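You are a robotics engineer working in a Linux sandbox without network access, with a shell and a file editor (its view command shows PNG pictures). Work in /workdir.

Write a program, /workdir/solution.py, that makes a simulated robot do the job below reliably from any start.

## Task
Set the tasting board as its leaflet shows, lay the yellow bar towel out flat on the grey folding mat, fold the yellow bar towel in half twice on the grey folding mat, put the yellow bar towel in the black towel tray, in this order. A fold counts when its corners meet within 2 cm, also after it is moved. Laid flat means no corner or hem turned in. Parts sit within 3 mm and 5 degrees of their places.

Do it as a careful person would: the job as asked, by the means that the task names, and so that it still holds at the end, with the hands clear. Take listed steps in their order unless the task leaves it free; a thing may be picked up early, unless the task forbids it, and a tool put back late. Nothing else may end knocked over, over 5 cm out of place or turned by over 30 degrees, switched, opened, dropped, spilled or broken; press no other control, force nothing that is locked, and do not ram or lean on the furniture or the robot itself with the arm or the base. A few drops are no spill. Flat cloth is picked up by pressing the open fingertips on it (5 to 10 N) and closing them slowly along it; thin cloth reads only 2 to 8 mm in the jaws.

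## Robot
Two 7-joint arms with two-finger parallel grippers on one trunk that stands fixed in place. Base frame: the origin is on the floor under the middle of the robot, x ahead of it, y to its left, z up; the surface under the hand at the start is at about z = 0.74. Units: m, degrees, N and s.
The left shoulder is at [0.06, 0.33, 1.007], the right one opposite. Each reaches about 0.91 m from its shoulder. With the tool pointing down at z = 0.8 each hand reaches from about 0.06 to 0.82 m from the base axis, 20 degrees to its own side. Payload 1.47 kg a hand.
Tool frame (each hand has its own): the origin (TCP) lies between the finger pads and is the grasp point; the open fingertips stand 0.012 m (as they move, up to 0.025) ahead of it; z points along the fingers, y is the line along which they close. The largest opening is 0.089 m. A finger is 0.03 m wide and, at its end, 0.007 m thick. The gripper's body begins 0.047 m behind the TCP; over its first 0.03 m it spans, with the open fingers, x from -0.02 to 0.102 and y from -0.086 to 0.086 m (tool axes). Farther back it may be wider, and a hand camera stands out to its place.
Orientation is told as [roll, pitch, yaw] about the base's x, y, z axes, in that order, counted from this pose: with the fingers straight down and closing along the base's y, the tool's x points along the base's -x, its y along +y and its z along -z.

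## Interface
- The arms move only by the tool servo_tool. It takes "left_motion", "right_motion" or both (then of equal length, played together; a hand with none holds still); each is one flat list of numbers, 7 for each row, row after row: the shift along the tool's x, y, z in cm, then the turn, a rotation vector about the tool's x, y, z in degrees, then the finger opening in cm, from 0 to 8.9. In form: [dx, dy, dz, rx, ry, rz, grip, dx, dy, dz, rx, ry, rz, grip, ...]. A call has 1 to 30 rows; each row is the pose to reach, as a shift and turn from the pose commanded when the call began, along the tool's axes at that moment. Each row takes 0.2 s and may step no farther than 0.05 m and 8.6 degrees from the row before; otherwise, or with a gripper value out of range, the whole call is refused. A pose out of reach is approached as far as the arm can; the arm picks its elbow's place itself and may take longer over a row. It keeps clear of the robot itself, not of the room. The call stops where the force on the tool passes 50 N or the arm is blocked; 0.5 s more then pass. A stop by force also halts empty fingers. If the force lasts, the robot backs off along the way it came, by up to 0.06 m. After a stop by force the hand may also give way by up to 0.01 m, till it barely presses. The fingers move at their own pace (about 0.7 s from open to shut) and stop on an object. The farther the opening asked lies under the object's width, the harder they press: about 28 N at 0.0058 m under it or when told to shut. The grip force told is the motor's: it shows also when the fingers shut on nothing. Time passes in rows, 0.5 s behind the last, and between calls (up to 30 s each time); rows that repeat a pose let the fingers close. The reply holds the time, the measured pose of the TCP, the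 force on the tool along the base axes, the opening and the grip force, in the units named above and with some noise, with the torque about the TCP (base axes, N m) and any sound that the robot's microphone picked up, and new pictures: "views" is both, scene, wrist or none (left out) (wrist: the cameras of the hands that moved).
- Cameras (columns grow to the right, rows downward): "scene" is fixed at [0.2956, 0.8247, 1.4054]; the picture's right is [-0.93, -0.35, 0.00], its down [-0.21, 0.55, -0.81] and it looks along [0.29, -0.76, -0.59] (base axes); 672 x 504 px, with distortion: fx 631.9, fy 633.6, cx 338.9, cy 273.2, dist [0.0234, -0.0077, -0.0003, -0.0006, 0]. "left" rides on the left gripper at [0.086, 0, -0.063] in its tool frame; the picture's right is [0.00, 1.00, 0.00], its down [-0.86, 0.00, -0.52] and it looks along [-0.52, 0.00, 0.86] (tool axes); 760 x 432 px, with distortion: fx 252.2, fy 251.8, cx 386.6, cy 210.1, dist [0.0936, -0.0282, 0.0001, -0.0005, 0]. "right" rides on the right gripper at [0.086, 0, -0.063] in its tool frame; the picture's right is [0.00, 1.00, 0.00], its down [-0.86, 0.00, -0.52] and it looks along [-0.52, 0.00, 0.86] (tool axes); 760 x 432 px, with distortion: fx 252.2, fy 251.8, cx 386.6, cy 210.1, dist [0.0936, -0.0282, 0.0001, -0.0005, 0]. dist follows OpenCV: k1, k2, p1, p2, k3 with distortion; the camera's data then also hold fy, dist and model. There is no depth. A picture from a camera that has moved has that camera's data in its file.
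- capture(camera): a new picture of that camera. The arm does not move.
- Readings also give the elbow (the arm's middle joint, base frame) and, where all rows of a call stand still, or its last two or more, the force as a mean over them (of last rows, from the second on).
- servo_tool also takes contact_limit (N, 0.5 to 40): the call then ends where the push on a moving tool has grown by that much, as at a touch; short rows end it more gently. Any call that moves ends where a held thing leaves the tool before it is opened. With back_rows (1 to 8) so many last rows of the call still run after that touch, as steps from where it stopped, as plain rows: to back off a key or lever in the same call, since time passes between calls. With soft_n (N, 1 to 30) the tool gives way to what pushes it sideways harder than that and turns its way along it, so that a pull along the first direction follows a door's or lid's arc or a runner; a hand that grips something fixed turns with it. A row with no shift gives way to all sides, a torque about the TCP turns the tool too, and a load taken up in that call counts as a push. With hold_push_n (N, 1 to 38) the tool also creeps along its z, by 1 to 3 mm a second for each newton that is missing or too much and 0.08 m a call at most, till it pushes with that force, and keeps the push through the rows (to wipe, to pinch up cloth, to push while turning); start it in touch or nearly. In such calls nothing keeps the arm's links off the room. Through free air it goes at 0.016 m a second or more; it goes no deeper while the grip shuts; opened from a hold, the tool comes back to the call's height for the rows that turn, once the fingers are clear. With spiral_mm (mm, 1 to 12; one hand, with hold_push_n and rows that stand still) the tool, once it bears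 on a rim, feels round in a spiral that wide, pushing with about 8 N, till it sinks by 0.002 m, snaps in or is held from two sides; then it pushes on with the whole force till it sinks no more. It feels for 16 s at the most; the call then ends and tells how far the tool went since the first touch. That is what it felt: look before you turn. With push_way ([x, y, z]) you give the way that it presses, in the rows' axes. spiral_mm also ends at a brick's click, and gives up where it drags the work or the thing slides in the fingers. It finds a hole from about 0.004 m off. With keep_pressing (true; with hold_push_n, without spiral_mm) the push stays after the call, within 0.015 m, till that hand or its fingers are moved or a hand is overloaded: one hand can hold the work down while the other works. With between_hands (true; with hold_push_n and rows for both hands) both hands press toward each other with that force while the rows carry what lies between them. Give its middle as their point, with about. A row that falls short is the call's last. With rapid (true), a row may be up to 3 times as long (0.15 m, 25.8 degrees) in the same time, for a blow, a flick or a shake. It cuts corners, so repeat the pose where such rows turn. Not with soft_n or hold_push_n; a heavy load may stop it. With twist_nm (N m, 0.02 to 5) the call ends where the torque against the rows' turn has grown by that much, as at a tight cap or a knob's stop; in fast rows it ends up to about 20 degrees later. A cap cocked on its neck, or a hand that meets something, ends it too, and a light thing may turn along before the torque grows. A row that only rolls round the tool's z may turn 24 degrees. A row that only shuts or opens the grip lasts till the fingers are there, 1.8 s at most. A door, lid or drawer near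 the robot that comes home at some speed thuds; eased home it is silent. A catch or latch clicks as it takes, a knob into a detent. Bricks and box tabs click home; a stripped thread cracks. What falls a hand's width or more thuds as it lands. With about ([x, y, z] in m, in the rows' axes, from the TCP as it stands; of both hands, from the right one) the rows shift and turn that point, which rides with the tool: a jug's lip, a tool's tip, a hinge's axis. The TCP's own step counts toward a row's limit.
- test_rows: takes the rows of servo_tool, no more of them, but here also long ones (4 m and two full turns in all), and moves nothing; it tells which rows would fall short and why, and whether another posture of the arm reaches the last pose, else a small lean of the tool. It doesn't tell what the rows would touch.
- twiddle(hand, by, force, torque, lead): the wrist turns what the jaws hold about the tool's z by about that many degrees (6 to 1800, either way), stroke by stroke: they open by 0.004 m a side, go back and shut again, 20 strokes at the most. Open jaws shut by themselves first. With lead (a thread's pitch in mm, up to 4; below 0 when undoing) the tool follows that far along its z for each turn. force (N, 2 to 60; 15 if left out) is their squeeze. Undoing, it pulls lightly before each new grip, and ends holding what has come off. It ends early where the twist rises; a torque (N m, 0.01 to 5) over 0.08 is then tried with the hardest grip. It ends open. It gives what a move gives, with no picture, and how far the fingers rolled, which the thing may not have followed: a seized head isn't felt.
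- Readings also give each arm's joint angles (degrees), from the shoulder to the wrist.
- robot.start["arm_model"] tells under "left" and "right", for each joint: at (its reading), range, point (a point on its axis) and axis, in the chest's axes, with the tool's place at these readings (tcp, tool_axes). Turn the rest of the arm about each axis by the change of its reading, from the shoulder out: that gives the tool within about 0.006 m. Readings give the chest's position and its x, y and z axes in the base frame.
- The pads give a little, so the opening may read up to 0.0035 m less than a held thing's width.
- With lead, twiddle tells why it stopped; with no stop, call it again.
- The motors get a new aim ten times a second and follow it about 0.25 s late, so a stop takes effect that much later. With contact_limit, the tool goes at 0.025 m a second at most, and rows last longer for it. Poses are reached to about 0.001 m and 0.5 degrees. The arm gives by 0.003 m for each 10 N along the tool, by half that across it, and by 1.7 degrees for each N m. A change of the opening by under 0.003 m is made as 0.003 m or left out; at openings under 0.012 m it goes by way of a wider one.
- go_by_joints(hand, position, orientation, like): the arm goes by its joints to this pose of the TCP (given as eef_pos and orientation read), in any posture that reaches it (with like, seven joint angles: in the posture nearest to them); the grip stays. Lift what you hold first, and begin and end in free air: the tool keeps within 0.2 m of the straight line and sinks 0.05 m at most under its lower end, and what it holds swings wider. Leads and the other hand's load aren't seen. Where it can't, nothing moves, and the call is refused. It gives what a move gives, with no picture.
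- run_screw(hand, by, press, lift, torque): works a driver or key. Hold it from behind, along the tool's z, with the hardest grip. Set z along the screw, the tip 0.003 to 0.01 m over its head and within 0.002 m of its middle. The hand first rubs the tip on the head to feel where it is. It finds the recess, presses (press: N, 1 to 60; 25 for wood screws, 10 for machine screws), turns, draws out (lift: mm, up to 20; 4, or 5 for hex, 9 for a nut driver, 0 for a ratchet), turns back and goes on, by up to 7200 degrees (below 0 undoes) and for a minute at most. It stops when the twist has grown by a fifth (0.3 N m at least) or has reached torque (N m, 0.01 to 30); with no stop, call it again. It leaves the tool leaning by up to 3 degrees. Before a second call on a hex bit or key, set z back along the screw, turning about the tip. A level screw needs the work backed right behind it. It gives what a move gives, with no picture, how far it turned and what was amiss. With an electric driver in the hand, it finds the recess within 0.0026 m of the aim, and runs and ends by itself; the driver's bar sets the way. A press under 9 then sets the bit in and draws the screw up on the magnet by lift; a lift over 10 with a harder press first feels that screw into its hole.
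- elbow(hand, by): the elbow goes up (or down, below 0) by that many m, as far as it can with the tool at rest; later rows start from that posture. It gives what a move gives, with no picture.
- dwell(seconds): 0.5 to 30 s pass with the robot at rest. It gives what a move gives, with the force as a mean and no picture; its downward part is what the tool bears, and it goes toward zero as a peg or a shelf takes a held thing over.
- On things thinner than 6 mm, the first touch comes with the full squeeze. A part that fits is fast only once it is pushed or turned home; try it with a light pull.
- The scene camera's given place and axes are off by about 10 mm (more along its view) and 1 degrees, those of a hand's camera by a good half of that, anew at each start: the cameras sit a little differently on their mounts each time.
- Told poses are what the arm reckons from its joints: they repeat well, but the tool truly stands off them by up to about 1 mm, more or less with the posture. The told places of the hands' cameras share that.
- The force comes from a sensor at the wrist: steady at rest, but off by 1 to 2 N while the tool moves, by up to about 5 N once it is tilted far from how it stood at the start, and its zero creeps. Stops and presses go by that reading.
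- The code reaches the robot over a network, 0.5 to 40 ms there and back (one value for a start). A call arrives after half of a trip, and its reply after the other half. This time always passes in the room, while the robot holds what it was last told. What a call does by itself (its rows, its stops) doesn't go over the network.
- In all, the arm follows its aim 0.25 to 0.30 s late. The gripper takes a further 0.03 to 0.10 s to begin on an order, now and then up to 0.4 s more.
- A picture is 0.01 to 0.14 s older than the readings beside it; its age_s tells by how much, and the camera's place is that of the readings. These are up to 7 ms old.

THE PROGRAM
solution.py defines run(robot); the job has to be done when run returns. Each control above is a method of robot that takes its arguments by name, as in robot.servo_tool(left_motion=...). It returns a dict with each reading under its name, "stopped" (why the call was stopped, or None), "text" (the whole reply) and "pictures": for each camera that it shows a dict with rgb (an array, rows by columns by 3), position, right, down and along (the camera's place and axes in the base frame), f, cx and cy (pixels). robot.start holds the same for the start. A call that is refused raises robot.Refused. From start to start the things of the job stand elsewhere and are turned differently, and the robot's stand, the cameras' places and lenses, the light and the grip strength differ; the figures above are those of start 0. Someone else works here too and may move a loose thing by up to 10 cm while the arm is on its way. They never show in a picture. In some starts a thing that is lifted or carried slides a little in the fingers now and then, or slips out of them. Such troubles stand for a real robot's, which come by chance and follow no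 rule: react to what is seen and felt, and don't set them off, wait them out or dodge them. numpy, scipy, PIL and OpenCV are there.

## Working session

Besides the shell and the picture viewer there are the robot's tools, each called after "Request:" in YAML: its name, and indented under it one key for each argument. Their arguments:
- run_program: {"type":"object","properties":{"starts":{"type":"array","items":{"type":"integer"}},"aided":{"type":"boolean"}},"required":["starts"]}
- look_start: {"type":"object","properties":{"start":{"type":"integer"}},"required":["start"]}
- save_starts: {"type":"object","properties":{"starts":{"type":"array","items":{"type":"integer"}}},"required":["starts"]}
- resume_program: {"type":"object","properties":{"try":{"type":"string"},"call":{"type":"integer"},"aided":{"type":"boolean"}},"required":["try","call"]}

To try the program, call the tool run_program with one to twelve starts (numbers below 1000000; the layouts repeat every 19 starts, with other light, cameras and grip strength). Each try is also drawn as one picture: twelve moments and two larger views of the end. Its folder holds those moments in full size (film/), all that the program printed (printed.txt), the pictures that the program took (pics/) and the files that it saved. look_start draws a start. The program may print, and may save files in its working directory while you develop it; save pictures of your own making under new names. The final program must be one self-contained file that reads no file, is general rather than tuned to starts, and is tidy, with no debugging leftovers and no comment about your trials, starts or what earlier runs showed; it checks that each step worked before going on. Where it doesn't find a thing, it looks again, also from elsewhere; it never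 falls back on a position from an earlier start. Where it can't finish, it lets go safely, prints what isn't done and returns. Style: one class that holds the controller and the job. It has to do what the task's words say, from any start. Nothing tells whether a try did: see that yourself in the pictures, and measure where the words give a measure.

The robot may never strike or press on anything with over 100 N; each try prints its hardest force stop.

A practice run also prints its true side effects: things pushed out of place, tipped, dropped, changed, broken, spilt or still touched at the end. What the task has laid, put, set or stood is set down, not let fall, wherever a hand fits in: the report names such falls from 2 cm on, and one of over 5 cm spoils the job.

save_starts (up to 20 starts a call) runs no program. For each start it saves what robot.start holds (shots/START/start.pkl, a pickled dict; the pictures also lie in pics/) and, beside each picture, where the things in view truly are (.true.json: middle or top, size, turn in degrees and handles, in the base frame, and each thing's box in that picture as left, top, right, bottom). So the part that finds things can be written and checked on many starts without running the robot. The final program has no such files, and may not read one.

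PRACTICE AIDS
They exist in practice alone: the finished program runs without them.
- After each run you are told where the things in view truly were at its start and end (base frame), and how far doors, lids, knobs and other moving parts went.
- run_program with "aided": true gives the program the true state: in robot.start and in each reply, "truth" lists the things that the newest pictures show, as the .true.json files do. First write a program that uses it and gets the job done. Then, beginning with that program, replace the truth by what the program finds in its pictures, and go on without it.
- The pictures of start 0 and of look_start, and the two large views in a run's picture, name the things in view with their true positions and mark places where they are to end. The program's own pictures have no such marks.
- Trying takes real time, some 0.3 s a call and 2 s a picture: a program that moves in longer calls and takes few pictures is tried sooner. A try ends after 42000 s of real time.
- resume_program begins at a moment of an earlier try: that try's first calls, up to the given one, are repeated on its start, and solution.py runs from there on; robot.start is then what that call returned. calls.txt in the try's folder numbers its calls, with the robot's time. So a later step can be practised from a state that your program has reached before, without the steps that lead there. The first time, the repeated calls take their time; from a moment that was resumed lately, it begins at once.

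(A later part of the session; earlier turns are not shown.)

```bash
cd /workdir && cat src/50_cloth.py src/60_towel.py
```

```text
    # ------------------------------------------------------------------ seeing the towel

    def chart(self, view, height=0.003):
        """The towel as a view shows it, seen from above: maps of cloth, stripe and what is shown, and its outline."""
        def blur(image, size):
            return cv2.GaussianBlur(image.astype(np.float32), (0, 0), size / CELL)

        things = self.others() + [({'solids': [block(0.13, 0.055, 0, 0.024)]}, self.board)]
        shown = self.level(view, view['free'] & ~self.shadow(view, things, 0), TOWEL_AREA, height, CELL) > 0.99
        red, green, blue = cv2.split(self.level(view, view['image'], TOWEL_AREA, height, CELL))
        tint = blur((1.8 * green - 0.8 * red - blue) / (red + green + 20), 0.001) * (red > 0.9 * green) * shown
        yellow = ramp(tint / np.maximum(ndimage.maximum_filter(blur(tint, 0.003), 21), 0.11), 0.25, 0.75)
        glare = (np.minimum(red, green) > 250) & (yellow > 0.3)
        core = ndimage.binary_opening((yellow > 0.9) | glare, iterations=2)
        near = blur(core, 0.008)
        light = np.minimum(*(colour * near / (blur(colour * core, 0.008) + 1e-3) for colour in (red, green)))
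        stripe = ramp(light, 0.8, 0.96) * (1 - yellow) * (near > 0.03) * shown
        labels, count = ndimage.label(ndimage.binary_closing(yellow + stripe > 0.5, iterations=2))
        inside = ndimage.binary_erosion(labels, iterations=3) & (stripe > 0.8)
        sizes = np.minimum(*(ndimage.sum(part, labels, range(1, count + 1)) * CELL ** 2 for part in (core, 6 * inside)))
        if not count or sizes.max() < 0.002:
            return None
        cloth = ndimage.binary_fill_holes(labels == sizes.argmax() + 1)
        rim, clear = cloth & ~ndimage.binary_erosion(cloth), ndimage.binary_erosion(shown, iterations=2)
        return {'cloth': cloth, 'stripe': np.float32(stripe * cloth), 'area': cloth.sum() * CELL ** 2,
                'rim': self.places(rim), 'free rim': self.places(rim & clear), 'middle': self.places(cloth).mean(0),
                'whole': clear[rim].mean() > 0.97}

    @staticmethod
    def places(mask):
        return np.argwhere(mask) * CELL + np.array(TOWEL_AREA)[:, 0]

    def read(self, chart, layer, points):
        return self.sample(chart[layer], ((points - np.array(TOWEL_AREA)[:, 0]) / CELL)[..., ::-1])

    def corners(self, chart):
        """The towel's own corners that lie open, told from folds by how the stripes end; the surest first.

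        Each has its tip, the headings of its long and short hem, and a score.
        """
        def mean(layer, start, end, offsets):
            return np.max([self.read(chart, layer, ends[:, None] + np.linspace((start, v), (end, v), 7) @ axes).mean(1)
                           for v in offsets], 0)

        stripe = cv2.GaussianBlur(chart['stripe'], (0, 0), 1.5)
        slope = (cv2.Sobel(stripe, -1, 0, 1) + 1j * cv2.Sobel(stripe, -1, 1, 0)) ** 2
        grain = np.degrees(np.angle(-ndimage.gaussian_filter(slope, 4)))[stripe > 0.7] / 2
        longs = np.tile(np.r_[grain, grain + 180], 2)
        shorts = longs + np.repeat((90, -90), len(longs) // 2)
        axes = np.stack([unit(longs).T, unit(shorts).T], 1)
        ends = np.tile(self.places(stripe > 0.7), (4, 1)) - 0.022 * axes[:, 0]
        if not len(ends):
            return []
        scores = np.prod([ramp(mean(layer, *lines), wrong, right) for layer, wrong, right, *lines in CORNER], 0)
        beyond = mean('cloth', -0.016, -0.008, [0, 0.02]), mean('cloth', 0.005, 0.05, [-0.032])
        scores *= 1 - 0.7 * abs(beyond[0] - beyond[1])
        corners = []
        while scores.max() > 0.2:
            i = scores.argmax()
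            near = norm(ends - ends[i], axis=1) < 0.03
            tip = ends[near & (scores > 0.8 * scores[i]) & ((axes * axes[i]).sum((1, 2)) > 1.8)].mean(0) - 0.0145 * axes[i, 1]
            on_top = min(beyond[0][i], beyond[1][i]) > 0.5
            corners.append({'tip': tip if on_top else self.tip(chart, tip, (longs[i] + shorts[i]) / 2, 0.025),
                            'long': longs[i], 'short': shorts[i], 'score': scores[i], 'on top': on_top})
            scores[near] = 0
        return corners

    @staticmethod
    def tip(chart, near, inward, radius):
        """The point of the outline near a place that stands out farthest against a heading."""
        rim = chart['rim'][norm(chart['rim'] - near, axis=1) < radius]
        if not len(rim):
            return near
        depth = rim @ unit(inward)
        return rim[depth < depth.min() + 0.002].mean(0) - 0.002 * unit(inward)

    @staticmethod
    def edge(chart, near, inward, rim='free rim'):
        """Where the outline crosses a heading within 3 cm of a place."""
        depth, aside = ((chart[rim] - near) @ unit(way) for way in (inward, inward + 90))
        depth = depth[(abs(depth) < 0.03) & (abs(aside) < 0.015)]
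        if len(depth) < 4:
            raise Mishap('the towel is not where it was')
        return near + (np.median(depth) - CELL / 2) * unit(inward)

    def end(self, chart, corner, inset):
        """The point of the short edge at a corner that lies that far from the long hem."""
        along = 0.03 * unit(corner['long'])
        hem = self.edge(chart, corner['tip'] + along, corner['short'])
        return self.edge(chart, hem - along + inset * unit(corner['short']), corner['long'], 'rim')

    def peak(self, chart, inward):
        """The outline's foremost point against a heading, as a corner, with how much blunter than square it is."""
        tip = self.tip(chart, chart['middle'], inward, 1)
        blunt = np.ptp(chart['rim'][(chart['rim'] - tip) @ unit(inward) < 0.01] @ unit(inward + 90)) / 2 - 0.01
        return {'tip': tip, 'long': inward + 45, 'short': inward - 45, 'blunt': blunt,
                'score': ramp(blunt, 0.06, 0), 'on top': False}

    def quad(self, chart):
        """The four corners of the outline: near left, far left, far right, near right."""
        turn = wrap(cv2.minAreaRect(chart['rim'].astype(np.float32))[2], 90)
        corners = [self.peak(chart, turn + inward) for inward in (-45, -135, 135, 45)]
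        for i, corner in enumerate(corners):
            sides = sorted((corners[k]['tip'] - corner['tip'] for k in (i - 1, i - 3)), key=norm)
            corner.update(short=heading(sides[0]), long=heading(sides[1]), score=max(corner['score'], 0.6))
        return corners

    def likely_corners(self, chart):
        """The corners that show as such, and the points of the outline, which may be corners that are rolled up."""
        if min(abs(self.misfit(chart, *sides)).max() for sides in ((BREADTH, LENGTH), (LENGTH, BREADTH))) < 0.05:
            return self.quad(chart)
        corners = [{**corner, 'score': corner['score'] ** (4 if corner['on top'] else 0.6)} for corner in self.corners(chart)]
        corners = [corner for corner in corners if corner['score'] > 0.66]
        for peak in sorted((self.peak(chart, inward) for inward in range(0, 360, 10)), key=lambda peak: peak['blunt']):
            if all(norm(peak['tip'] - corner['tip']) > 0.05 for corner in corners):
                known = any(norm(peak['tip'] - tip) < 0.045 for tip in self.laid_corners)
                peak['score'] *= 0.9 if known else 0.4
                corners += [peak, {**peak, 'long': peak['short'], 'short': peak['long']}]
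        return corners

    def misfit(self, chart, breadth, length):
        """How far the outline's sides and area are from those of a rectangle that lies across the robot's front."""
        tips = np.array([corner['tip'] for corner in self.quad(chart)])
        sides = norm(tips - np.roll(tips, -1, 0), axis=1)
        bulge = (chart['area'] - cv2.contourArea(tips.astype(np.float32))) / length
        return np.r_[sides - (breadth, length, breadth, length), bulge]

    def see_close(self, hand, height=0.003):
        """Chart what the hand's camera shows of the towel."""
        chart = self.chart(self.look(hand), height)
        if chart is None:
            raise Mishap('the towel is not where it was')
        return chart

    def look_down(self, hand, xy, height=1.1):
        """A view from above of a place, with the other hand out of the way."""
        offset = xy - (0.1, 0) - SHOULDER[hand]
        over = aim(SHOULDER[hand] + offset * min(1, 0.68 / norm(offset)), height, 180 * SIDE[hand], (25, 0))
        self.travel({**REST, hand: over}, grip=OPEN)
        return self.look(hand)

    def see_towel(self, near, height=0.003):
        """Chart the whole towel. It is looked for near a place first, then all over the table."""
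        for place in (near, *(self.mat[:2, 3] + shift for shift in ((0.2, 0), (0, 0), (0.15, -0.25), (0.15, 0.3)))):
            for _ in range(3):
                view = self.look_down(RIGHT if place[1] < 0.1 else LEFT, place)
                if not self.fit_board([view], slide=4):
                    self.note('board moved?')
                    self.survey([])
                chart = self.chart(view, height)
                if chart is None:
                    break
                if chart['whole'] or norm(chart['middle'] - place) < 0.03:
                    return chart
                place = chart['middle']
        raise RuntimeError('cannot find the towel')

    def find_tray(self):
        """Find the tray: where it was last or beyond the board, else all around there."""
        near = self.board[:2, 3] + (0.2, 0.05) if self.tray is None else self.tray[:2, 3]
        for shift in ((0, 0), (0, 0.12), (0, -0.12), (-0.1, 0.25), (0.1, -0.25)):
            pose = self.find_flat([self.look_down(LEFT, near + shift)], TRAY, 0.3)
            if pose is not None:
                self.tray = pose
                return
        raise RuntimeError('cannot find the tray')

    def calibrate_right(self):
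        """Fit the right hand's camera to the board and the mat, as the left one has found them."""
        views = []
        for *shift, yaw, lean in ((0.1, 0.06, -90, 0), (0.08, -0.05, -180, 20), (0.12, 0.14, -180, 25), (0.1, -0.08, -270, 0)):
            self.travel({**REST, RIGHT: aim(self.mat[:2, 3] + shift, 1.07, yaw, (lean, 0))}, grip=OPEN)
            views.append(self.look(RIGHT))
        lines = [carry(pose, line) for shape, pose in ((BOARD, self.board), (MAT, self.mat)) for line in shape['lines']]
        self.calibrate(views, {'solids': [], 'step': 0.006, 'lines': lines}, np.eye(4), np.zeros(6))

    # ------------------------------------------------------------------ handling cloth

    def holds(self, hand):
        return self.grip[hand] == 0 and self.width(hand) > 0.0008

    def clear_way(self, hand):
        self.travel({other: REST[other] for other in HANDS if other != hand})

    def hover(self, spots, width, clear=0.93):
        """Bring hands over their (place, yaw), at a height for a close look."""
        if not self.travel({hand: aim(xy, 0.86, yaw) for hand, (xy, yaw) in spots.items()}, clear, width):
            raise Mishap('a hand does not reach the towel')

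    def touch_down(self, spots, width):
        """Set the fingertips of each hand on the cloth at its (place, yaw)."""
        def fingers(hand, up):
            return aim(spots[hand][0], TABLE + tip_length(width) + up, spots[hand][1])

        self.move({hand: [fingers(hand, 0.06), fingers(hand, 0.025)] for hand in spots}, grip=width)
        for hand in spots:
            if norm(self.pose(hand)[:2] - spots[hand][0]) > 0.005 or not self.feel(hand, fingers(hand, -0.01), 2):
                raise Mishap('a hand does not reach the towel')

    def work_fingers(self, outward, widths, **options):
        """Take the fingers through some openings. Toward a hand's heading, only the finger on that side moves."""
        self.play({hand: [(self.shifted(hand, (0, 0) if way is None else (width - widths[0]) / 2 * unit(way)), width)
                          for width in widths] for hand, way in outward.items()}, **options)

    def gather(self, spots, span, force, outward=None):
        """Press the open fingertips on the cloth and close them slowly along it."""
        self.touch_down(spots, span)
        self.work_fingers(dict.fromkeys(spots, outward), (span, *np.linspace(span, 0.013, int(span / 0.007)), 0, 0, 0),
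                          hold_push_n=force)
        self.move({hand: [self.shifted(hand, up=0.008)] for hand in spots}, rest=1)
        self.note('gather', [round(self.width(hand) * 1000, 1) for hand in spots])
        return min(map(self.width, spots))

    def pinch(self, hand, edge, inward, yaw, depth, force):
        """Pin the cloth with one fingertip, that deep inside an edge, and sweep the edge up to it with the other."""
        span = depth + 0.01
        return self.gather({hand: (edge + (depth - span / 2) * unit(inward), yaw)}, span, force, inward + 180)

    def release(self, outward, span=0.05):
        """Open toward each hand's heading, so that the pinched cloth springs flat, and rise."""
        self.work_fingers(outward, (0, *np.linspace(0.013, span, 4), span, span))
        self.move({hand: [self.shifted(hand, up=0.08)] for hand in outward}, pace=0.02)

    def slide(self, hand, xy, shift, force):
        """Press the open fingertips on the towel at a place, and shift it as it lies."""
        spot = {hand: (xy, easy_yaw(hand, xy) + wrap(heading(shift) - easy_yaw(hand, xy), 180))}
        self.clear_way(hand)
        self.hover(spot, 0.06)
        self.touch_down(spot, 0.06)
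        self.play(self.steps({hand: [self.told[hand], self.shifted(hand, shift)]}, pace=0.008), hold_push_n=force)
        self.go(hand, self.shifted(hand, up=0.08), pace=0.02)

    def sweep(self, ways, **options):
        """Move hands that hold the towel. If one loses it they go on; False once neither has it."""
        for _ in range(3):
            if self.move(ways, **options) or not any(map(self.holds, ways)):
                break
            lead = next(iter(ways))
            last = np.argmin([norm(pose[:3] - self.told[lead][:3]) for pose in ways[lead]])
            ways = {hand: way[min(last + 1, len(way) - 1):] for hand, way in ways.items()}
        return any(map(self.holds, ways))

    def let_go(self):
        """Set down whatever the hands hold, and draw them back."""
        for hand in HANDS:
            if self.holds(hand) or (self.held and hand == LEFT):
                self.go(hand, aim(self.told[hand], max(min(self.told[hand][2], 0.87), 0.78), self.told[hand][3]), pace=0.02)
                self.feel(hand, aim(self.told[hand], 0.76, self.told[hand][3]), 2)
                self.go(hand, grip=0.06, rest=4)
        self.held = None
        self.travel(REST)

    # ------------------------------------------------------------------ laying the towel out

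    def board_end(self):
        """How far to the right the board reaches."""
        return carry(self.board, rectangle(0.1275, 0.0525, 0))[:, 1].min()

    def towel_place(self):
        """The middle of the open towel's place on the mat, clear of the board."""
        x, y = self.mat[:2, 3]
        return vec(x, np.clip(self.board_end() - 0.235, y - 0.038, y))

    def make_room(self):
        """Nudge the board to the left if it covers the towel's place on the mat: by under 5 cm, where that will do."""
        def fingers(past, z):
            end = self.board[:2, 3] - 0.1275 * unit(way)
            return aim(end + (past - 0.02) * unit(way), z, way, 20 * unit(way))

        for _ in range(3):
            lack = self.mat[1, 3] + 0.225 - self.board_end()
            if lack < 0.03:
                return
            way = 90 + wrap(heading(self.board[:2, 0]) - 90, 180)
            self.travel({**REST, LEFT: fingers(-0.03, 0.88)}, grip=0.06)
            there = self.fit_board([self.look(LEFT)], slide=4)
            if there:
                self.go(LEFT, fingers(-0.015, TABLE + 0.0285), pace=0.02)
                self.feel(LEFT, fingers(max(min(lack, 0.044), lack - 0.046), TABLE + 0.0285), 15)
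                self.go(LEFT, fingers(-0.015, 0.79), fingers(-0.015, 0.9))
            self.set_board()
            if there and self.board_end() > self.mat[1, 3] + 0.17:
                return
        raise RuntimeError('the board covers the mat')

    def has_room(self, hand, xy, spare=0.0):
        """Whether the hand can pinch at this place, clear of the tray and the board."""
        gaps = [(abs(carry(np.linalg.inv(pose), (*xy, TABLE))[:2]) - half).max()
                for pose, half in ((self.tray, (0.12, 0.155)), (self.board, (0.14, 0.08)))]
        return min(gaps) > 0 and 0.17 < norm(xy - SHOULDER[hand]) < REACH + spare and xy[0] > self.mat[0, 3] - 0.19

    def pair_plan(self, pair):
        """How to lift the towel by two corners, and what that is worth.

        The plan names the hem between them, the hand that goes first, how far it draws the other corner
        into reach, the hand that still falls short if any, and each hand's first and last yaw.
        """
        line = pair[LEFT]['tip'] - pair[RIGHT]['tip']
        swing = wrap(90 - heading(line))
        arms = [np.linspace(SHOULDER[hand], pair[hand]['tip'], 20) for hand in HANDS]
        worth = pair[LEFT]['score'] * pair[RIGHT]['score'] * (1 - abs(swing) / 900) * (abs(swing) < 125)
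        worth *= ramp(norm(arms[0][:, None] - arms[1], axis=2).min(), 0.08, 0.14)
        for hem, length, gain in (('long', LENGTH, 3), ('short', BREADTH, 1.2)):
            if all(corner['score'] > 0.4 and abs(wrap(corner[hem] - heading(-SIDE[hand] * line))) < 20
                   for hand, corner in pair.items()):
                worth *= gain if abs(norm(line) - length) < 0.06 else 0.5
        worth *= 0.5 if norm(line) > LENGTH + 0.03 else 1
        hem = 'long' if norm(line) > 0.3 else 'short'
        first, second = sorted(HANDS, key=lambda hand: pair[hand]['tip'][0])
        draws = np.outer(np.arange(0, 0.09 if norm(line) > 0.25 else 0.01, 0.01), SIDE[first] * unit(heading(line)))
        far = norm(pair[second]['tip'] + draws - SHOULDER[second], axis=1)
        draw = draws[np.maximum(far, REACH - 0.004).argmin()]
        short = first if norm(pair[first]['tip'] - SHOULDER[first]) > REACH else second if far.min() > REACH else None
        yaws = {}
        for hand, corner in pair.items():
            easy = easy_yaw(hand, corner['tip'])
            bend = 90 * np.sign(wrap(corner[hem] - diagonal(corner)))
            turn = swing + wrap(-135 * SIDE[hand] - diagonal(corner) - bend - swing)
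            last = min(vec(225, 45)[:1 + (hem == 'long')] * SIDE[hand], key=lambda last: abs(last - turn - easy))
            yaws[hand] = last - turn, last
            worth *= (abs(last - turn - easy) < 160) * (0.93 if bend * SIDE[hand] > 0 else 1)
        return {'worth': worth * (0.8 if short else 1), 'pair': pair, 'hem': hem, 'order': (first, second),
                'draw': draw, 'short': short, 'yaws': yaws}

    def take_corner(self, hand, corner, yaw, slack=0.03):
        """Pinch a corner, after a close look that finds it within some slack of its place."""
        inward = diagonal(corner)
        for depth in (0.036, 0.042):
            self.hover({hand: (corner['tip'] + 0.012 * unit(inward), yaw)}, depth + 0.01, clear=0.93 * (depth < 0.04))
            chart = self.see_close(hand)
            tips = [self.tip(chart, corner['tip'], inward, slack + 0.02)]
            if corner['on top']:
                tips = [seen['tip'] for seen in self.corners(chart) if abs(wrap(seen['long'] - corner['long'])) < 30]
            tips = [tip for tip in tips if norm(tip - corner['tip']) < slack]
            self.note('corner', hand, corner['tip'], tips)
            if not tips:
                break
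            if self.pinch(hand, tips[0], inward, yaw, depth, 5) > 0.0016:
                return
            self.release({hand: inward + 180})
        raise Mishap('a corner of the towel is missed')

    def take_pair(self, plan):
        """Pinch a corner with each hand. The first one makes way for the second, or draws it into reach."""
        pair, (first, second) = plan['pair'], plan['order']
        line = pair[first]['tip'] - pair[second]['tip']
        away = unit(heading(line))
        self.clear_way(first)
        self.take_corner(first, pair[first], plan['yaws'][first][0])
        taken = self.shifted(first)
        if norm(line) < 0.25:
            self.go(first, aim(taken[:2] + 0.02 * away, 0.78, taken[3], -30 * away))
        else:
            self.go(first, self.shifted(first, plan['draw'], 0.015), pace=0.015)
        try:
            self.take_corner(second, {**pair[second], 'tip': pair[second]['tip'] + plan['draw']},
                             plan['yaws'][second][0], 0.03 + 0.7 * norm(plan['draw']))
        except Mishap:
            self.travel({second: REST[second]})
            self.go(first, taken, pace=0.015)
            self.release({first: diagonal(pair[first]) + 180})
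            raise

    def tauten(self, hang, gap):
        """Draw the hands apart till the hem between them pulls. Returns the gap at which it is just slack."""
        def pull():
            return (self.reading['right_force'][1] - self.reading['left_force'][1]) / 2

        slack = pull()
        while gap < LENGTH + 0.03 and all(map(self.holds, HANDS)) and pull() - slack < 0.7:
            gap += 0.006
            self.move({hand: [hang(hand, gap)] for hand in HANDS}, rest=2)
        self.note('taut', gap, pull() - slack)
        return gap - 0.002 - 0.002 * np.clip(pull() - slack, 0, 4)

    def spread(self, yaws, hem):
        """Lift the towel by what the hands hold till it hangs free, and draw it down flat toward the robot."""
        def station(hand, gap, share):
            """A hand's pose on the slope, from 1 at its top to 0 at its end."""
            x, y = self.towel_place()
            if hem == 'long':
                drop, lean, end = 0.255, 28, (x - 0.11, y)
            else:
                drop, lean, end = 0.38, 60, (max(0.28, x - 0.15), min(y + 0.05, -0.13))
            back, up, lean = (np.interp(share, (0, 0.1, 0.8, 0.95, 1), values) for values in (
                (0, 0.03, drop - 0.025, drop + 0.06, drop + 0.06), (0.008, 0.025, drop - 0.035, drop + 0.01, drop + 0.03),
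                (0, 0, 0.9 * lean, lean, lean)))
            inward = 12 * (hem == 'short') * min(1, 5 * up)
            return aim(vec(*end) + (back, SIDE[hand] * gap / 2), 0.766 + up, yaws[hand], (lean, -SIDE[hand] * inward))

        def lift(hand, share, rise):
            start, end = self.told[hand], station(hand, gap, 1)
            pose = start + (end - start) * (share, share, rise, share, rise, share)
            if len(yaws) == 2:
                line = self.told[LEFT][:2] - self.told[RIGHT][:2]
                turned = unit(heading(line) + share * wrap(90 - heading(line))) * (norm(line) + share * (gap - norm(line)))
                pose[:2] += SIDE[hand] / 2 * (turned - (1 - share) * line - share * vec(0, gap))
            return pose

        gap = 0.2 if hem == 'short' else min(norm(self.told[LEFT][:2] - self.told[RIGHT][:2]), 0.35)
        course = (0, 0.2), (0.15, 0.65), (0.4, 0.85), (0.7, 0.95), (1, 1)
        if not self.sweep({hand: [lift(hand, *knot) for knot in course] for hand in yaws}, pace=0.03, rest=4):
            return
        if all(map(self.holds, HANDS)):
            gap = self.tauten(lambda hand, gap: station(hand, gap, 1), gap)
            hem = 'long' if gap > 0.32 else 'short'
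        if self.sweep({hand: [station(hand, gap, share) for share in (1, 0.95, 0.8, 0.1, 0)] for hand in yaws}, pace=0.03):
            self.release({hand: 135 * SIDE[hand] for hand in yaws if self.holds(hand)})

    def inside(self, chart, hand):
        """The places well inside the outline that a hand can work at; any in its reach if none is clear of things."""
        depth = ndimage.distance_transform_edt(chart['cloth']) * CELL
        places = self.places(depth > min(0.035, 0.7 * depth.max()))[::10]
        places = places[norm(places - SHOULDER[hand], axis=1) < REACH]
        roomy = [self.has_room(hand, place) for place in places]
        return places[roomy] if any(roomy) else places

    def shove(self, chart, hand, tip):
        """Slide the towel as it lies till a corner is in the hand's reach."""
        way = heading(SHOULDER[hand] - tip)
        shift = (norm(SHOULDER[hand] - tip) - REACH + 0.015) * unit(way)
        xy = min(self.inside(chart, hand), key=lambda place: norm(place - tip - 0.06 * unit(way)), default=None)
        if xy is None:
            return self.fetch(chart)
        self.slide(hand, xy, shift, 6)
        self.laid_corners = [corner + shift for corner in self.laid_corners]

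    def fetch(self, chart):
        """Pick the towel up anywhere with one hand, and draw it out on the mat."""
        hand = LEFT if chart['middle'][1] > 0 else RIGHT
        places = self.inside(chart, hand)
        if not len(places):
            raise RuntimeError('the towel is out of reach')
        spot = {hand: (places[self.dice.integers(len(places))], 225 * SIDE[hand])}
        self.clear_way(hand)
        self.hover(spot, 0.05)
        self.gather(spot, 0.05, 6)
        self.spread({hand: 225 * SIDE[hand]}, 'short')

    def stroke(self, corner, under):
        """Smooth a curled corner outward with shut fingers. One that curls under is first rolled inward."""
        def fingers(depth, up):
            return aim(corner['tip'] + depth * unit(inward), TABLE + tip_length(0) + up, yaw)

        inward = diagonal(corner)
        hand = LEFT if corner['tip'][1] > self.mat[1, 3] else RIGHT
        yaw = easy_yaw(hand, corner['tip']) + wrap(inward + 90 - easy_yaw(hand, corner['tip']), 180)
        self.travel({**REST, hand: fingers(0.004 if under else 0.045, 0.06)}, grip=0)
        if under:
            self.go(hand, fingers(0.004, 0.02), pace=0.02)
            self.feel(hand, fingers(0.025, -0.008), 2)
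            up = self.told[hand][2] - fingers(0, 0)[2]
            self.play(self.steps({hand: [fingers(0.035, up), fingers(0.012 - corner['blunt'], up)]}, pace=0.005), hold_push_n=3)
        else:
            self.go(hand, fingers(0.045, 0.006), pace=0.02)
            self.go(hand, fingers(0.002, 0.006), pace=0.006)
            self.feel(hand, fingers(0.002, -0.01), 5)
        self.go(hand, self.shifted(hand, up=0.06), pace=0.02)

    def lies_open(self, chart, slack):
        """Whether the whole towel lies along the mat and on it."""
        tips = np.array([(*corner['tip'], TABLE) for corner in self.quad(chart)])
        beyond = abs(carry(np.linalg.inv(self.mat), tips)[:, :2]) - (0.17, 0.245)
        return abs(self.misfit(chart, BREADTH, LENGTH)).max() < slack and beyond.max() < 0.012

    def open_further(self, chart, chance):
        """Take one step toward the open towel; chance is how much the choice of corners is left to the dice."""
        corners = self.likely_corners(chart)
        self.note('corners', [(c['tip'], round(float(c['score']), 2)) for c in corners[:6]])
        pairs = [dict(zip(HANDS, two)) for two in itertools.permutations(corners, 2)]
        plans = [self.pair_plan(pair) for pair in pairs
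                 if all(self.has_room(hand, corner['tip'], 0.07) for hand, corner in pair.items())]
        plan = max(plans, key=lambda plan: plan['worth'] * (1 - chance * self.dice.random()), default={'worth': 0})
        if plan['worth'] < 0.05:
            self.note('fetch')
            return self.fetch(chart)
        self.note('pair', {k: v for k, v in plan.items() if k != 'pair'}, [c['tip'] for c in plan['pair'].values()])
        if plan['short']:
            return self.shove(chart, plan['short'], plan['pair'][plan['short']]['tip'])
        self.take_pair(plan)
        self.spread({hand: plan['yaws'][hand][1] for hand in HANDS}, plan['hem'])
        self.laid_corners = [self.told[hand][:2] for hand in HANDS if plan['pair'][hand]['score'] > 0.6]

    def lay_out(self):
        """Lay the towel out flat on the mat and return its chart.

        A pinched corner stays curled, which hardly shows from above if it stands up, so those on the right are always stroked.
        """
        strokes = 0
        for turn in itertools.count():
            chart = self.see_towel(self.towel_place() + (0.12, 0.03))
            if self.board_end() < self.mat[1, 3] + 0.17:
                self.make_room()
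            curled = {i: corner for i, corner in enumerate(self.quad(chart))
                      if corner['blunt'] > (0.0035, 0.006, 0.012)[strokes] or i > 1 and not strokes}
            self.note('flat?', 'blunt', vec(*[c['blunt'] for c in self.quad(chart)]) * 1000, 'misfit', self.misfit(chart, BREADTH, LENGTH) * 1000)
            if self.lies_open(chart, 0.018) and not curled:
                return chart
            if turn == 11:
                raise RuntimeError('the towel does not lie flat')
            try:
                if self.lies_open(chart, 0.035) and curled and strokes < 2:
                    strokes += 1
                    for i, corner in curled.items():
                        self.stroke(corner, (i == 0) == (strokes == 1))
                else:
                    strokes = 0
                    self.open_further(chart, 0.8 * ramp(turn, 3, 8))
            except Mishap as error:
                self.note('mishap', error)
                self.let_go()
```

```bash
cd /workdir && cat dev/dbg.py && cat dev/x.py | head -120
```

```text
"Records every call so that a try can be replayed offline."
import pickle, numpy as np, os, glob, traceback, time
np.set_printoptions(precision=3,suppress=True,linewidth=220)
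def log(*a):
    with open('log.txt','a') as f: print(*[round(x,3) if isinstance(x,float) else x for x in a],file=f)
class Rec:
    def __init__(s,r):
        s.r=r; s.Refused=r.Refused; s.start=r.start; s.n=0; os.makedirs('rec',exist_ok=True); s.save('start',{},r.start)
    job=None
    def save(s,name,kw,out):
        pickle.dump((name,kw,dict(out)),open('rec/%04d_%s.pkl'%(s.n,name),'wb'))
        if s.job and name=='capture': pickle.dump({k:v for k,v in s.job.__dict__.items() if k not in('robot','reading')},open('rec/state_%04d.pkl'%s.n,'wb'))
        s.n+=1
    def __getattr__(s,name):
        def f(**kw):
            out=getattr(s.r,name)(**kw); s.save(name,kw,out)
            if name=='capture':
                t=[t for t in out.get('truth') or [] if 'towel' in t['name'] and 'own_corners' in t]
                if t:
                    c=np.array(t[0]['own_corners']); d=[np.linalg.norm(c[a]-c[b]) for a,b in ((0,1),(3,2),(0,3),(1,2),(0,2),(1,3))]
                    t=[str(np.round(c*1000).astype(int).tolist()).replace(' ',''),'top',int(t[0]['top_z']*1000),'open',t[0]['lies_open'],'d',*[int(x*1000) for x in d]]
                log('#%d look'%(s.n-1),kw['camera'],*t)
            elif name=='servo_tool':
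                ex=[l for l in out['text'].split('\n') if ':' not in l or len(l)>110]
                if ex and 'as much as was asked' not in ex[0] and 'contact_limit' not in kw: log('#%d !!'%(s.n-1),str(ex)[:300])
            elif name=='test_rows' and 'short' in out['text']: log('#%d test'%(s.n-1),out['text'].replace('\n',' ')[:400])
            return out
        return f
def launch(robot,step=None):
    src=''.join(open(f).read() for f in sorted(glob.glob('/workdir/src/*.py'))); open('main.py','w').write(src)
    g={}; exec(compile(src,'main.py','exec'),g); g['Job'].note=lambda s,*a:log('  t%.0f'%s.reading['time_s'],*a); g['print']=lambda *a:(log('PRINT',*a),print(*a))
    try:
        r=Rec(robot); j=r.job=g['Job'](r)
        if step: step(j,g)
        else: j.run()
    except Exception as e: log(traceback.format_exc()); print('EXC',repr(e)[:100])
def trial(robot,text):
    "Run the text with src and dev/x.py in its namespace; j is the job."
    def step(j,g):
        g.update(j=j,log=log); exec(compile(open('/workdir/dev/x.py').read(),'x.py','exec'),g); exec(compile(text,'trial','exec'),g)
    launch(robot,step)
# helpers for aided experiments
KNOWN={}
def T(tag='',cam='scene'):
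    out=j.robot.r.capture(camera=cam); j.robot.save('capture',{'camera':cam},out)
    for t in out['truth']: KNOWN[t['name']]=t
    t=KNOWN['yellow bar towel']; c=np.array(t['own_corners'])
    d=[norm(c[a]-c[b]) for a,b in ((0,1),(3,2),(0,3),(1,2),(0,2),(1,3))]
    log('#%d %s'%(j.robot.n-1,tag),str(np.round(c*1000).astype(int).tolist()).replace(' ',''),'top',int(t['top_z']*1000),'open',t['lies_open'],'d',*[int(x*1000) for x in d],'w %.1f %.1f'%(j.width(LEFT)*1000,j.width(RIGHT)*1000))
    return c
import glob,os
def pick(first,options):
    "the option for this run, by the number of run folders"
    n=max(int(os.path.basename(d)[:3]) for d in glob.glob('/workdir/runs/[0-9]*'))
    if not os.path.basename(os.getcwd()).startswith('%03d'%n): n+=1
    P=options[(n-first)%len(options)]; log('P',n,P); return P
import pickle
def restore(run,idx):
    "take over what the job knew at a capture of an earlier try"
    j.__dict__.update(pickle.load(open('/workdir/runs/%s/rec/state_%04d.pkl'%(run,idx),'rb')))
START=int(os.getcwd().split('start')[-1]) if 'start' in os.getcwd() else 0
def quick():
    "to the flat towel, without setting the board"
    j.travel({RIGHT: REST[RIGHT]}); j.survey([]); Job.set_board=lambda s:s.survey([]); j.make_room(); j.find_tray(); j.calibrate_right()

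def D(tag):
    "corner offsets from their mean"
    out=j.robot.r.capture(camera='scene'); j.robot.save('capture',{'camera':'scene'},out)
    for t in out['truth']: KNOWN[t['name']]=t
    c=np.array(KNOWN['yellow bar towel']['own_corners']); m=c.mean(0); m[2]=c[:,2].min()
    log('#%d %s'%(j.robot.n-1,tag),np.round(m*1000).astype(int),str(np.round((c-m)*1000).astype(int).tolist()).replace(' ',''),'max',int(norm(c[:,None]-c,axis=2).max()*1000),'w %.1f %.1f'%(j.width(LEFT)*1000,j.width(RIGHT)*1000))
def S(tag,way):
    "top half's offset from the bottom half, along and to the left of a heading; and within halves"
    out=j.robot.r.capture(camera='scene'); j.robot.save('capture',{'camera':'scene'},out)
    for t in out['truth']: KNOWN[t['name']]=t
    c=np.array(KNOWN['yellow bar towel']['own_corners']); m=c.mean(0); R=np.c_[unit(way),unit(way+90)]
    r=(c-m)[:,:2]@R*1000
    tr=KNOWN.get('black towel tray',{}).get('centre',[0,0])
    log('#%d S %s'%(j.robot.n-1,tag),np.round(m*1000).astype(int),'al',np.round(r[:,0]).astype(int),'lat',np.round(r[:,1]).astype(int),'z',np.round((c[:,2]-TABLE)*1000).astype(int),'max',int(norm(c[:,None]-c,axis=2).max()*1000),'w %.1f %.1f'%(j.width(LEFT)*1000,j.width(RIGHT)*1000),'F',np.round(j.reading['left_force'],1),'tray',tr[:2])
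    return r
def logged_sweep():
    plain=Job.sweep
    def sweep(s,ways,**kw):
        (hand,poses),=ways.items()
        for k in range(0,len(poses),14):
            ok=plain(s,{hand:poses[k:k+14]},**{**kw,'rest':1}); S('tow',s.told[hand][3]-90)
        return ok
    Job.sweep=sweep
def Z(tag):
    out=j.robot.r.capture(camera='scene'); j.robot.save('capture',{'camera':'scene'},out)
    c=np.array([t for t in out['truth'] if 'own_corners' in t and 'towel' in t['name']][0]['own_corners'])
    log('#%d Z %s'%(j.robot.n-1,tag),str(np.round((c-(0,0,TABLE))*1000).astype(int).tolist()).replace(' ',''),'d',*[int(norm(c[a]-c[b])*1000) for a,b in ((0,1),(3,2),(0,3),(1,2),(0,2),(1,3))])
    return c
def over(hand,tip,inward,width,turn=0):
    yaw=easy_yaw(hand,tip)+wrap(inward+90+turn-easy_yaw(hand,tip),180)
    return lambda depth,up,w=width,side=0: aim(tip+depth*unit(inward)+side*unit(inward+90),TABLE+tip_length(w)+up,yaw)
def peek(hand,f):
    j.go(hand,f(.01,.07),rest=1); j.look(hand)
def iron(hand,tip,inward,force,depth=.012,secs=3):
    f=over(hand,tip,inward,0); j.travel({hand:f(.05,.06)},clear=0,grip=0)
    j.go(hand,f(.05,.006),pace=.02); j.go(hand,f(depth,.006),pace=.006); j.feel(hand,f(depth,-.01),3)
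    j.play({hand:[(j.told[hand],0)]*int(secs*5)},hold_push_n=force); j.go(hand,j.shifted(hand,up=.03),pace=.01); peek(hand,f)
def rub(hand,tip,inward,force,start=.05,end=-.01):
    f=over(hand,tip,inward,0); j.travel({hand:f(start,.06)},clear=0,grip=0)
    j.go(hand,f(start,.01),pace=.02); j.feel(hand,f(start,-.01),2); up=j.told[hand][2]-f(0,0)[2]
    j.play(j.steps({hand:[f(end,up)]},pace=.004),hold_push_n=force); j.go(hand,j.shifted(hand,up=.03),pace=.01); peek(hand,f)
def spreadf(hand,tip,inward,force,pin=.045,w0=.015,w1=.06):
    "the inner finger pins, the outer one strokes outward"
    f=over(hand,tip,inward,w0); j.travel({hand:f(pin-w0/2,.06)},clear=0,grip=w0)
    j.go(hand,f(pin-w0/2+.02,.008),f(pin-w0/2,.008),pace=.01); j.feel(hand,f(pin-w0/2,-.01),2); up=j.told[hand][2]-f(0,0)[2]
    j.play({hand:[(f(pin-w/2,up,w),w) for w in (w0,w0,*np.linspace(w0,w1,10),w1)]},hold_push_n=force); j.go(hand,j.shifted(hand,up=.03),pace=.01); peek(hand,f)
def straddle(tip,inward,depth=.022,span=.085,force=4,show=True,pin=0,follow=0):
    yaw=easy_yaw(LEFT,tip)+wrap(inward-easy_yaw(LEFT,tip))
    def f(w,up,d=0): return tipped(vec(*tip+(depth+d)*unit(inward),TABLE+up),yaw,(0,0),w)
    j.travel({**REST,LEFT:f(span,.08)},grip=span)
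    tip=j.tip(j.see_close(LEFT,.006),tip,inward,.04); log('tip',tip*1000)
    if pin:
        p=vec(*tip+pin*unit(inward),TABLE); g=lambda up:tipped(p+(0,0,up),easy_yaw(RIGHT,p)+wrap(inward+180-easy_yaw(RIGHT,p)),-30*unit(inward),0)
        j.travel({RIGHT:g(.03)},grip=0); j.feel(RIGHT,g(-.01),3)
    j.go(LEFT,f(span,.015)); j.feel(LEFT,f(span,-.02),2); up=j.told[LEFT][2]-f(span,0)[2]
    W=[span,*np.linspace(span,.013,14),0,0,0]; log('up',up*1000)
    for a,b in ((0,6),(6,10),(10,14),(14,18)) if show else ((0,18),):
        j.play({LEFT:[(f(w,up,follow*(span-w)/span),w) for w in W[a:b]]},hold_push_n=force)
        if show: j.look(LEFT)
    S('pinched',inward+180)
    if pin: j.go(RIGHT,j.shifted(RIGHT,.03*unit(inward),.06)); j.travel({RIGHT:REST[RIGHT]})
    return yaw
def hang_lay(inward,slope=((.17,.26),(.15,.19),(.09,.12),(.035,.05),(0,.012)),pitch=0,show=True):
    yaw0=j.told[LEFT][3]; tool=matrix(j.told[LEFT]); p0=tool[:3,3]+tool[:3,2]*tip_length(0)
    turn=wrap(heading(j.tray[:2,1])-90,180); back=turn-123.6; yaw=yaw0+wrap(back-yaw0)
    G=j.tray[:2,3]+.045*unit(turn)+.085*unit(turn+90)
    def at(xy,up,yaw,way): return tipped(vec(*xy,TABLE+up),yaw,stretching(LEFT,xy)+pitch*ramp(up,.03,.22)*unit(way))
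    j.sweep({LEFT:[at(p0[:2]+d*unit(inward),u,yaw0,inward) for d,u in ((.01,.05),(.06,.16),(.1,.27),(.1,.33))]},pace=.02,rest=3); S('hung',inward+180)
    if show: j.travel({RIGHT:aim(p0[:2]+(-.1,-.36),.93,-270+0,(0,55))},grip=OPEN); j.look(RIGHT); j.travel({RIGHT:REST[RIGHT]})
    way=[at(G+d*unit(back),u,yaw,back) for d,u in slope]
    j.sweep({LEFT:[at(G+slope[0][0]*unit(back),.33,yaw,back),way[0]]},pace=.02,rest=3); S('over',back+180)
    for w in way[1:]:
        j.sweep({LEFT:[w]},pace=.015,rest=1); S('lay',back+180)
    j.look(LEFT); j.release({LEFT:None},.05); S('released',90); j.look(LEFT)
def smooth(tip,inward,depth=.055,force=3,w0=.03,w1=.05):
    yaw=easy_yaw(LEFT,tip)+wrap(inward-easy_yaw(LEFT,tip)); xy=tip+depth*unit(inward)
    def f(w,up): return tipped(vec(*xy,TABLE+.004+up),yaw,stretching(LEFT,xy),w)
    j.travel({LEFT:f(w0,.06)},grip=w0,clear=0)
    j.play({LEFT:[(f(w,u),w) for w,u in np.linspace((w0,.05),(w1,.014),6)]}); j.feel(LEFT,f(w1,-.01),2); up=j.told[LEFT][2]-f(w1,0)[2]; log('up',up*1000); j.look(LEFT)
    j.play({LEFT:[(f(w,up),w) for w in (w1,*np.linspace(w1,OPEN,9),OPEN)]},hold_push_n=force); j.look(LEFT)
    j.go(LEFT,j.shifted(LEFT,up=.07),pace=.02); S('smoothed',90); j.look(LEFT)
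def pat(tip,inward,depth=.012,force=5,start=.04):
    yaw=easy_yaw(LEFT,tip)+wrap(inward-easy_yaw(LEFT,tip))
    def f(d,up): xy=tip+d*unit(inward); return tipped(vec(*xy,TABLE+.004+up),yaw,stretching(LEFT,xy),0)
    j.travel({LEFT:f(start,.06)},grip=0,clear=0); j.go(LEFT,f(start,.016),f(depth,.012),pace=.008); j.feel(LEFT,f(depth,-.01),force)
    j.go(LEFT,j.shifted(LEFT,up=.07),pace=.02); S('patted',90); j.look(LEFT)
def logged_tow():
    tow=Job.tow
    def towing(s,way,knots):
        plain=Job.sweep
        def sweep(s,ways,**kw):
            (hand,poses),=ways.items()
            for k in range(0,len(poses),20):
                ok=plain(s,{hand:poses[k:k+20]},**{**kw,'rest':1}); S('tow',90)
            return ok
        Job.sweep=sweep
```

```bash
cd /workdir && for s in 425 428 431 426; do echo == $s; grep -n "flat?\|FOLD\|middles\|lifter\|clasp\|goal\|S folded\|look" runs/117_start$s/log.txt | awk '/flat\?/{k=NR} {a[NR]=$0} /S folded/{e=NR; exit} END{for(i=k-3;i<=e;i++) print a[i]}' | cut -c1-190; done
```

```text
== 425
62:  t336 flat? blunt [-0.101  9.798  1.313 -0.101] misfit [-3.674 -2.801 -1.021  1.353 11.944]
63:#179 look right [[508,-357,744],[242,-349,746],[248,57,749],[512,48,757]] top 757 open 1.0 d 266 264 405 406 488 480
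64:#181 look right [[508,-357,744],[242,-349,746],[248,57,749],[512,48,757]] top 757 open 1.0 d 266 264 405 406 488 480
65:  t384 flat? blunt [-0.799  2.727  0.615  1.313] misfit [ 1.695  0.099 -0.295 -0.333  8.496]
66:#183 look left [[508,-357,744],[242,-349,746],[248,57,749],[512,48,757]] top 757 open 1.0 d 266 264 405 406 488 480
67:#184 look right [[508,-357,744],[242,-349,746],[248,57,749],[512,48,757]] top 757 open 1.0 d 266 264 405 406 488 480
68:  t389 middles {'left': array([0.382, 0.068]), 'right': array([ 0.373, -0.345])}
70:#195 look right [[485,-366,749],[483,-364,741],[485,49,741],[488,40,758]] top 758 open 0.51 d 8 19 406 413 415 404
71:  t423 FOLD [-0.031  1.668 -1.036 11.833  4.267]
72:#198 look left [[485,-366,749],[483,-364,741],[485,49,741],[488,40,758]] top 758 open 0.51 d 8 19 406 413 415 404
73:  t438 lifter 0.38 3.6
74:  t458 clasp 2.9
75:#215 look left [[472,-336,953],[460,-358,923],[483,-33,741],[486,-42,758]] top 953 open 0.38 d 39 19 353 373 369 357
76:  t476 goal [487.056 -38.677] 176.168
77:#225 look right [[483,-37,749],[492,-54,754],[483,-32,741],[490,-35,753]] top 765 open 0.28 d 19 14 8 27 9 19
78:  t503 FOLD [ 0.233  1.424  6.77  11.953  4.274]
79:#226 S folded [487 -40 749] al [  3 -14   8   4] lat [ 4 -5  4 -3] z [ 9 14  1 13] max 27 w 88.8 88.8 F [ 0.1 -0.5 -0.9] tray [0, 0]
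== 428
49:  t257 flat? blunt [10.513 -0.101 -0.101  2.028] misfit [-0.891 -2.152  0.001 -2.698 10.004]
50:#132 look right [[282,-302,743],[548,-301,750],[553,106,743],[284,110,746]] top 750 open 1.0 d 266 269 412 407 489 488
51:#134 look right [[282,-302,743],[548,-301,750],[553,106,743],[284,110,746]] top 750 open 1.0 d 266 269 412 407 489 488
52:  t279 flat? blunt [2.726 2.031 0.592 2.751] misfit [-0.304 -3.965  0.363  1.107  8.47 ]
53:#136 look left [[282,-302,743],[548,-301,750],[553,106,743],[284,110,746]] top 750 open 1.0 d 266 269 412 407 489 488
54:#137 look right [[282,-302,743],[548,-301,750],[553,106,743],[284,110,746]] top 750 open 1.0 d 266 269 412 407 489 488
55:  t284 middles {'left': array([0.418, 0.122]), 'right': array([ 0.412, -0.291])}
57:#148 look right [[480,-320,741],[491,-312,752],[484,94,753],[486,93,741]] top 758 open 0.52 d 17 12 413 406 414 405
58:  t322 FOLD [-2.1   -2.196  2.362 11.496  2.496]
59:#151 look left [[480,-320,741],[491,-312,752],[484,94,753],[486,93,741]] top 758 open 0.52 d 17 12 413 406 414 405
60:  t337 lifter 3.78 2.7
61:  t356 clasp 2.7
62:#169 look left [[481,-292,959],[489,-275,953],[488,3,753],[490,2,741]] top 959 open 0.37 d 19 12 366 342 359 348
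63:  t379 goal [489.977   3.348] 174.886
64:#179 look right [[488,5,766],[479,-9,745],[489,4,751],[491,3,741]] top 766 open 0.27 d 26 10 25 17 15 17
65:  t404 FOLD [-1.127 -6.953  6.111  5.217  1.28 ]
66:#180 S folded [487   1 751] al [  4 -10   3   2] lat [-1  8 -2 -4] z [26  5 11  1] max 26 w 88.5 88.9 F [-0.5  0.1  0.2] tray [0, 0]
== 431
41:  t184 flat? blunt [ 6.967  0.618 14.064  3.474] misfit [ -3.57  -25.964   0.896  -9.954  19.527]
42:#108 look right [[291,-361,741],[555,-356,759],[555,49,744],[288,47,741]] top 759 open 1.0 d 264 267 408 405 487 483
43:#110 look right [[291,-361,741],[555,-356,759],[555,49,744],[288,47,741]] top 759 open 1.0 d 264 267 408 405 487 483
44:  t234 flat? blunt [ 2.728  1.314 -0.101  4.142] misfit [-3.961  0.986  1.668 -3.303 10.546]
45:#112 look left [[291,-361,741],[555,-356,759],[555,49,744],[288,47,741]] top 759 open 1.0 d 264 267 408 405 487 483
46:#113 look right [[291,-361,741],[555,-356,759],[555,49,744],[288,47,741]] top 759 open 1.0 d 264 267 408 405 487 483
47:  t239 middles {'left': array([0.422, 0.058]), 'right': array([ 0.424, -0.355])}
49:#124 look right [[478,-368,743],[486,-356,761],[485,45,752],[488,44,748]] top 761 open 0.52 d 23 5 412 401 413 400
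50:  t274 FOLD [-2.628 -1.06  -3.238 11.34   5.596]
51:#127 look left [[478,-368,743],[486,-356,761],[485,45,752],[488,44,748]] top 761 open 0.52 d 23 5 412 401 413 400
52:  t288 lifter 2.88 2.4
53:  t308 clasp 2.8
54:#144 look left [[471,-360,947],[483,-312,944],[487,-49,752],[490,-50,748]] top 953 open 0.37 d 49 5 368 325 367 327
55:  t326 goal [489.072 -49.046] 173.633
56:#154 look right [[486,-49,759],[475,-56,744],[489,-44,746],[491,-46,742]] top 766 open 0.27 d 19 4 17 18 14 18
57:  t355 FOLD [-3.355 -5.526  5.554  5.276  5.14 ]
58:#155 S folded [485 -49 748] al [ 0 -7  5  3] lat [-1 10 -4 -6] z [19  4  6  2] max 19 w 88.8 88.8 F [-0.5 -0.1  0.3] tray [0, 0]
== 426
54:  t284 flat? blunt [ 8.382  1.312 -0.102  2.032] misfit [-2.164  0.194  1.394 -1.878 10.674]
55:#143 look right [[282,-419,741],[549,-420,749],[558,-13,742],[288,-8,746]] top 750 open 1.0 d 267 270 411 407 490 487
56:#145 look right [[282,-419,741],[549,-420,749],[558,-13,742],[288,-8,746]] top 750 open 1.0 d 267 270 411 407 490 487
57:  t309 flat? blunt [ 2.032  1.312 -0.102  1.338] misfit [ 0.987 -0.627  1.358  0.979  8.284]
58:#147 look left [[282,-419,741],[549,-420,749],[558,-13,742],[288,-8,746]] top 750 open 1.0 d 267 270 411 407 490 487
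59:#148 look right [[282,-419,741],[549,-420,749],[558,-13,742],[288,-8,746]] top 750 open 1.0 d 267 270 411 407 490 487
60:  t314 middles {'left': array([0.423, 0.   ]), 'right': array([ 0.415, -0.413])}
62:#159 look right [[481,-429,743],[488,-421,751],[485,-14,751],[485,-15,741]] top 758 open 0.52 d 13 10 414 407 415 406
63:  t348 FOLD [-1.719 -0.001 -1.338 12.663  4.219]
64:#162 look left [[481,-429,743],[488,-421,751],[485,-14,751],[485,-15,741]] top 758 open 0.52 d 13 10 414 407 415 406
65:  t364 lifter 0.88 2.4
66:  t384 clasp 2.9
67:#179 look left [[463,-411,948],[484,-370,946],[489,-102,751],[488,-103,741]] top 956 open 0.36 d 46 10 371 331 367 336
68:  t403 goal [ 490.678 -101.052] 174.901
69:#189 look right [[490,-99,751],[490,-105,750],[490,-101,746],[489,-101,741]] top 775 open 0.26 d 6 5 10 5 5 9
70:  t432 FOLD [-3.021 -3.853  1.928  2.698  4.412]
71:#190 S folded [ 490 -102  747] al [ 3 -3  1  1] lat [0 0 0 1] z [11 10  6  1] max 10 w 88.8 88.8 F [ 0.6 -0.6 -0.1] tray [0, 0]
```

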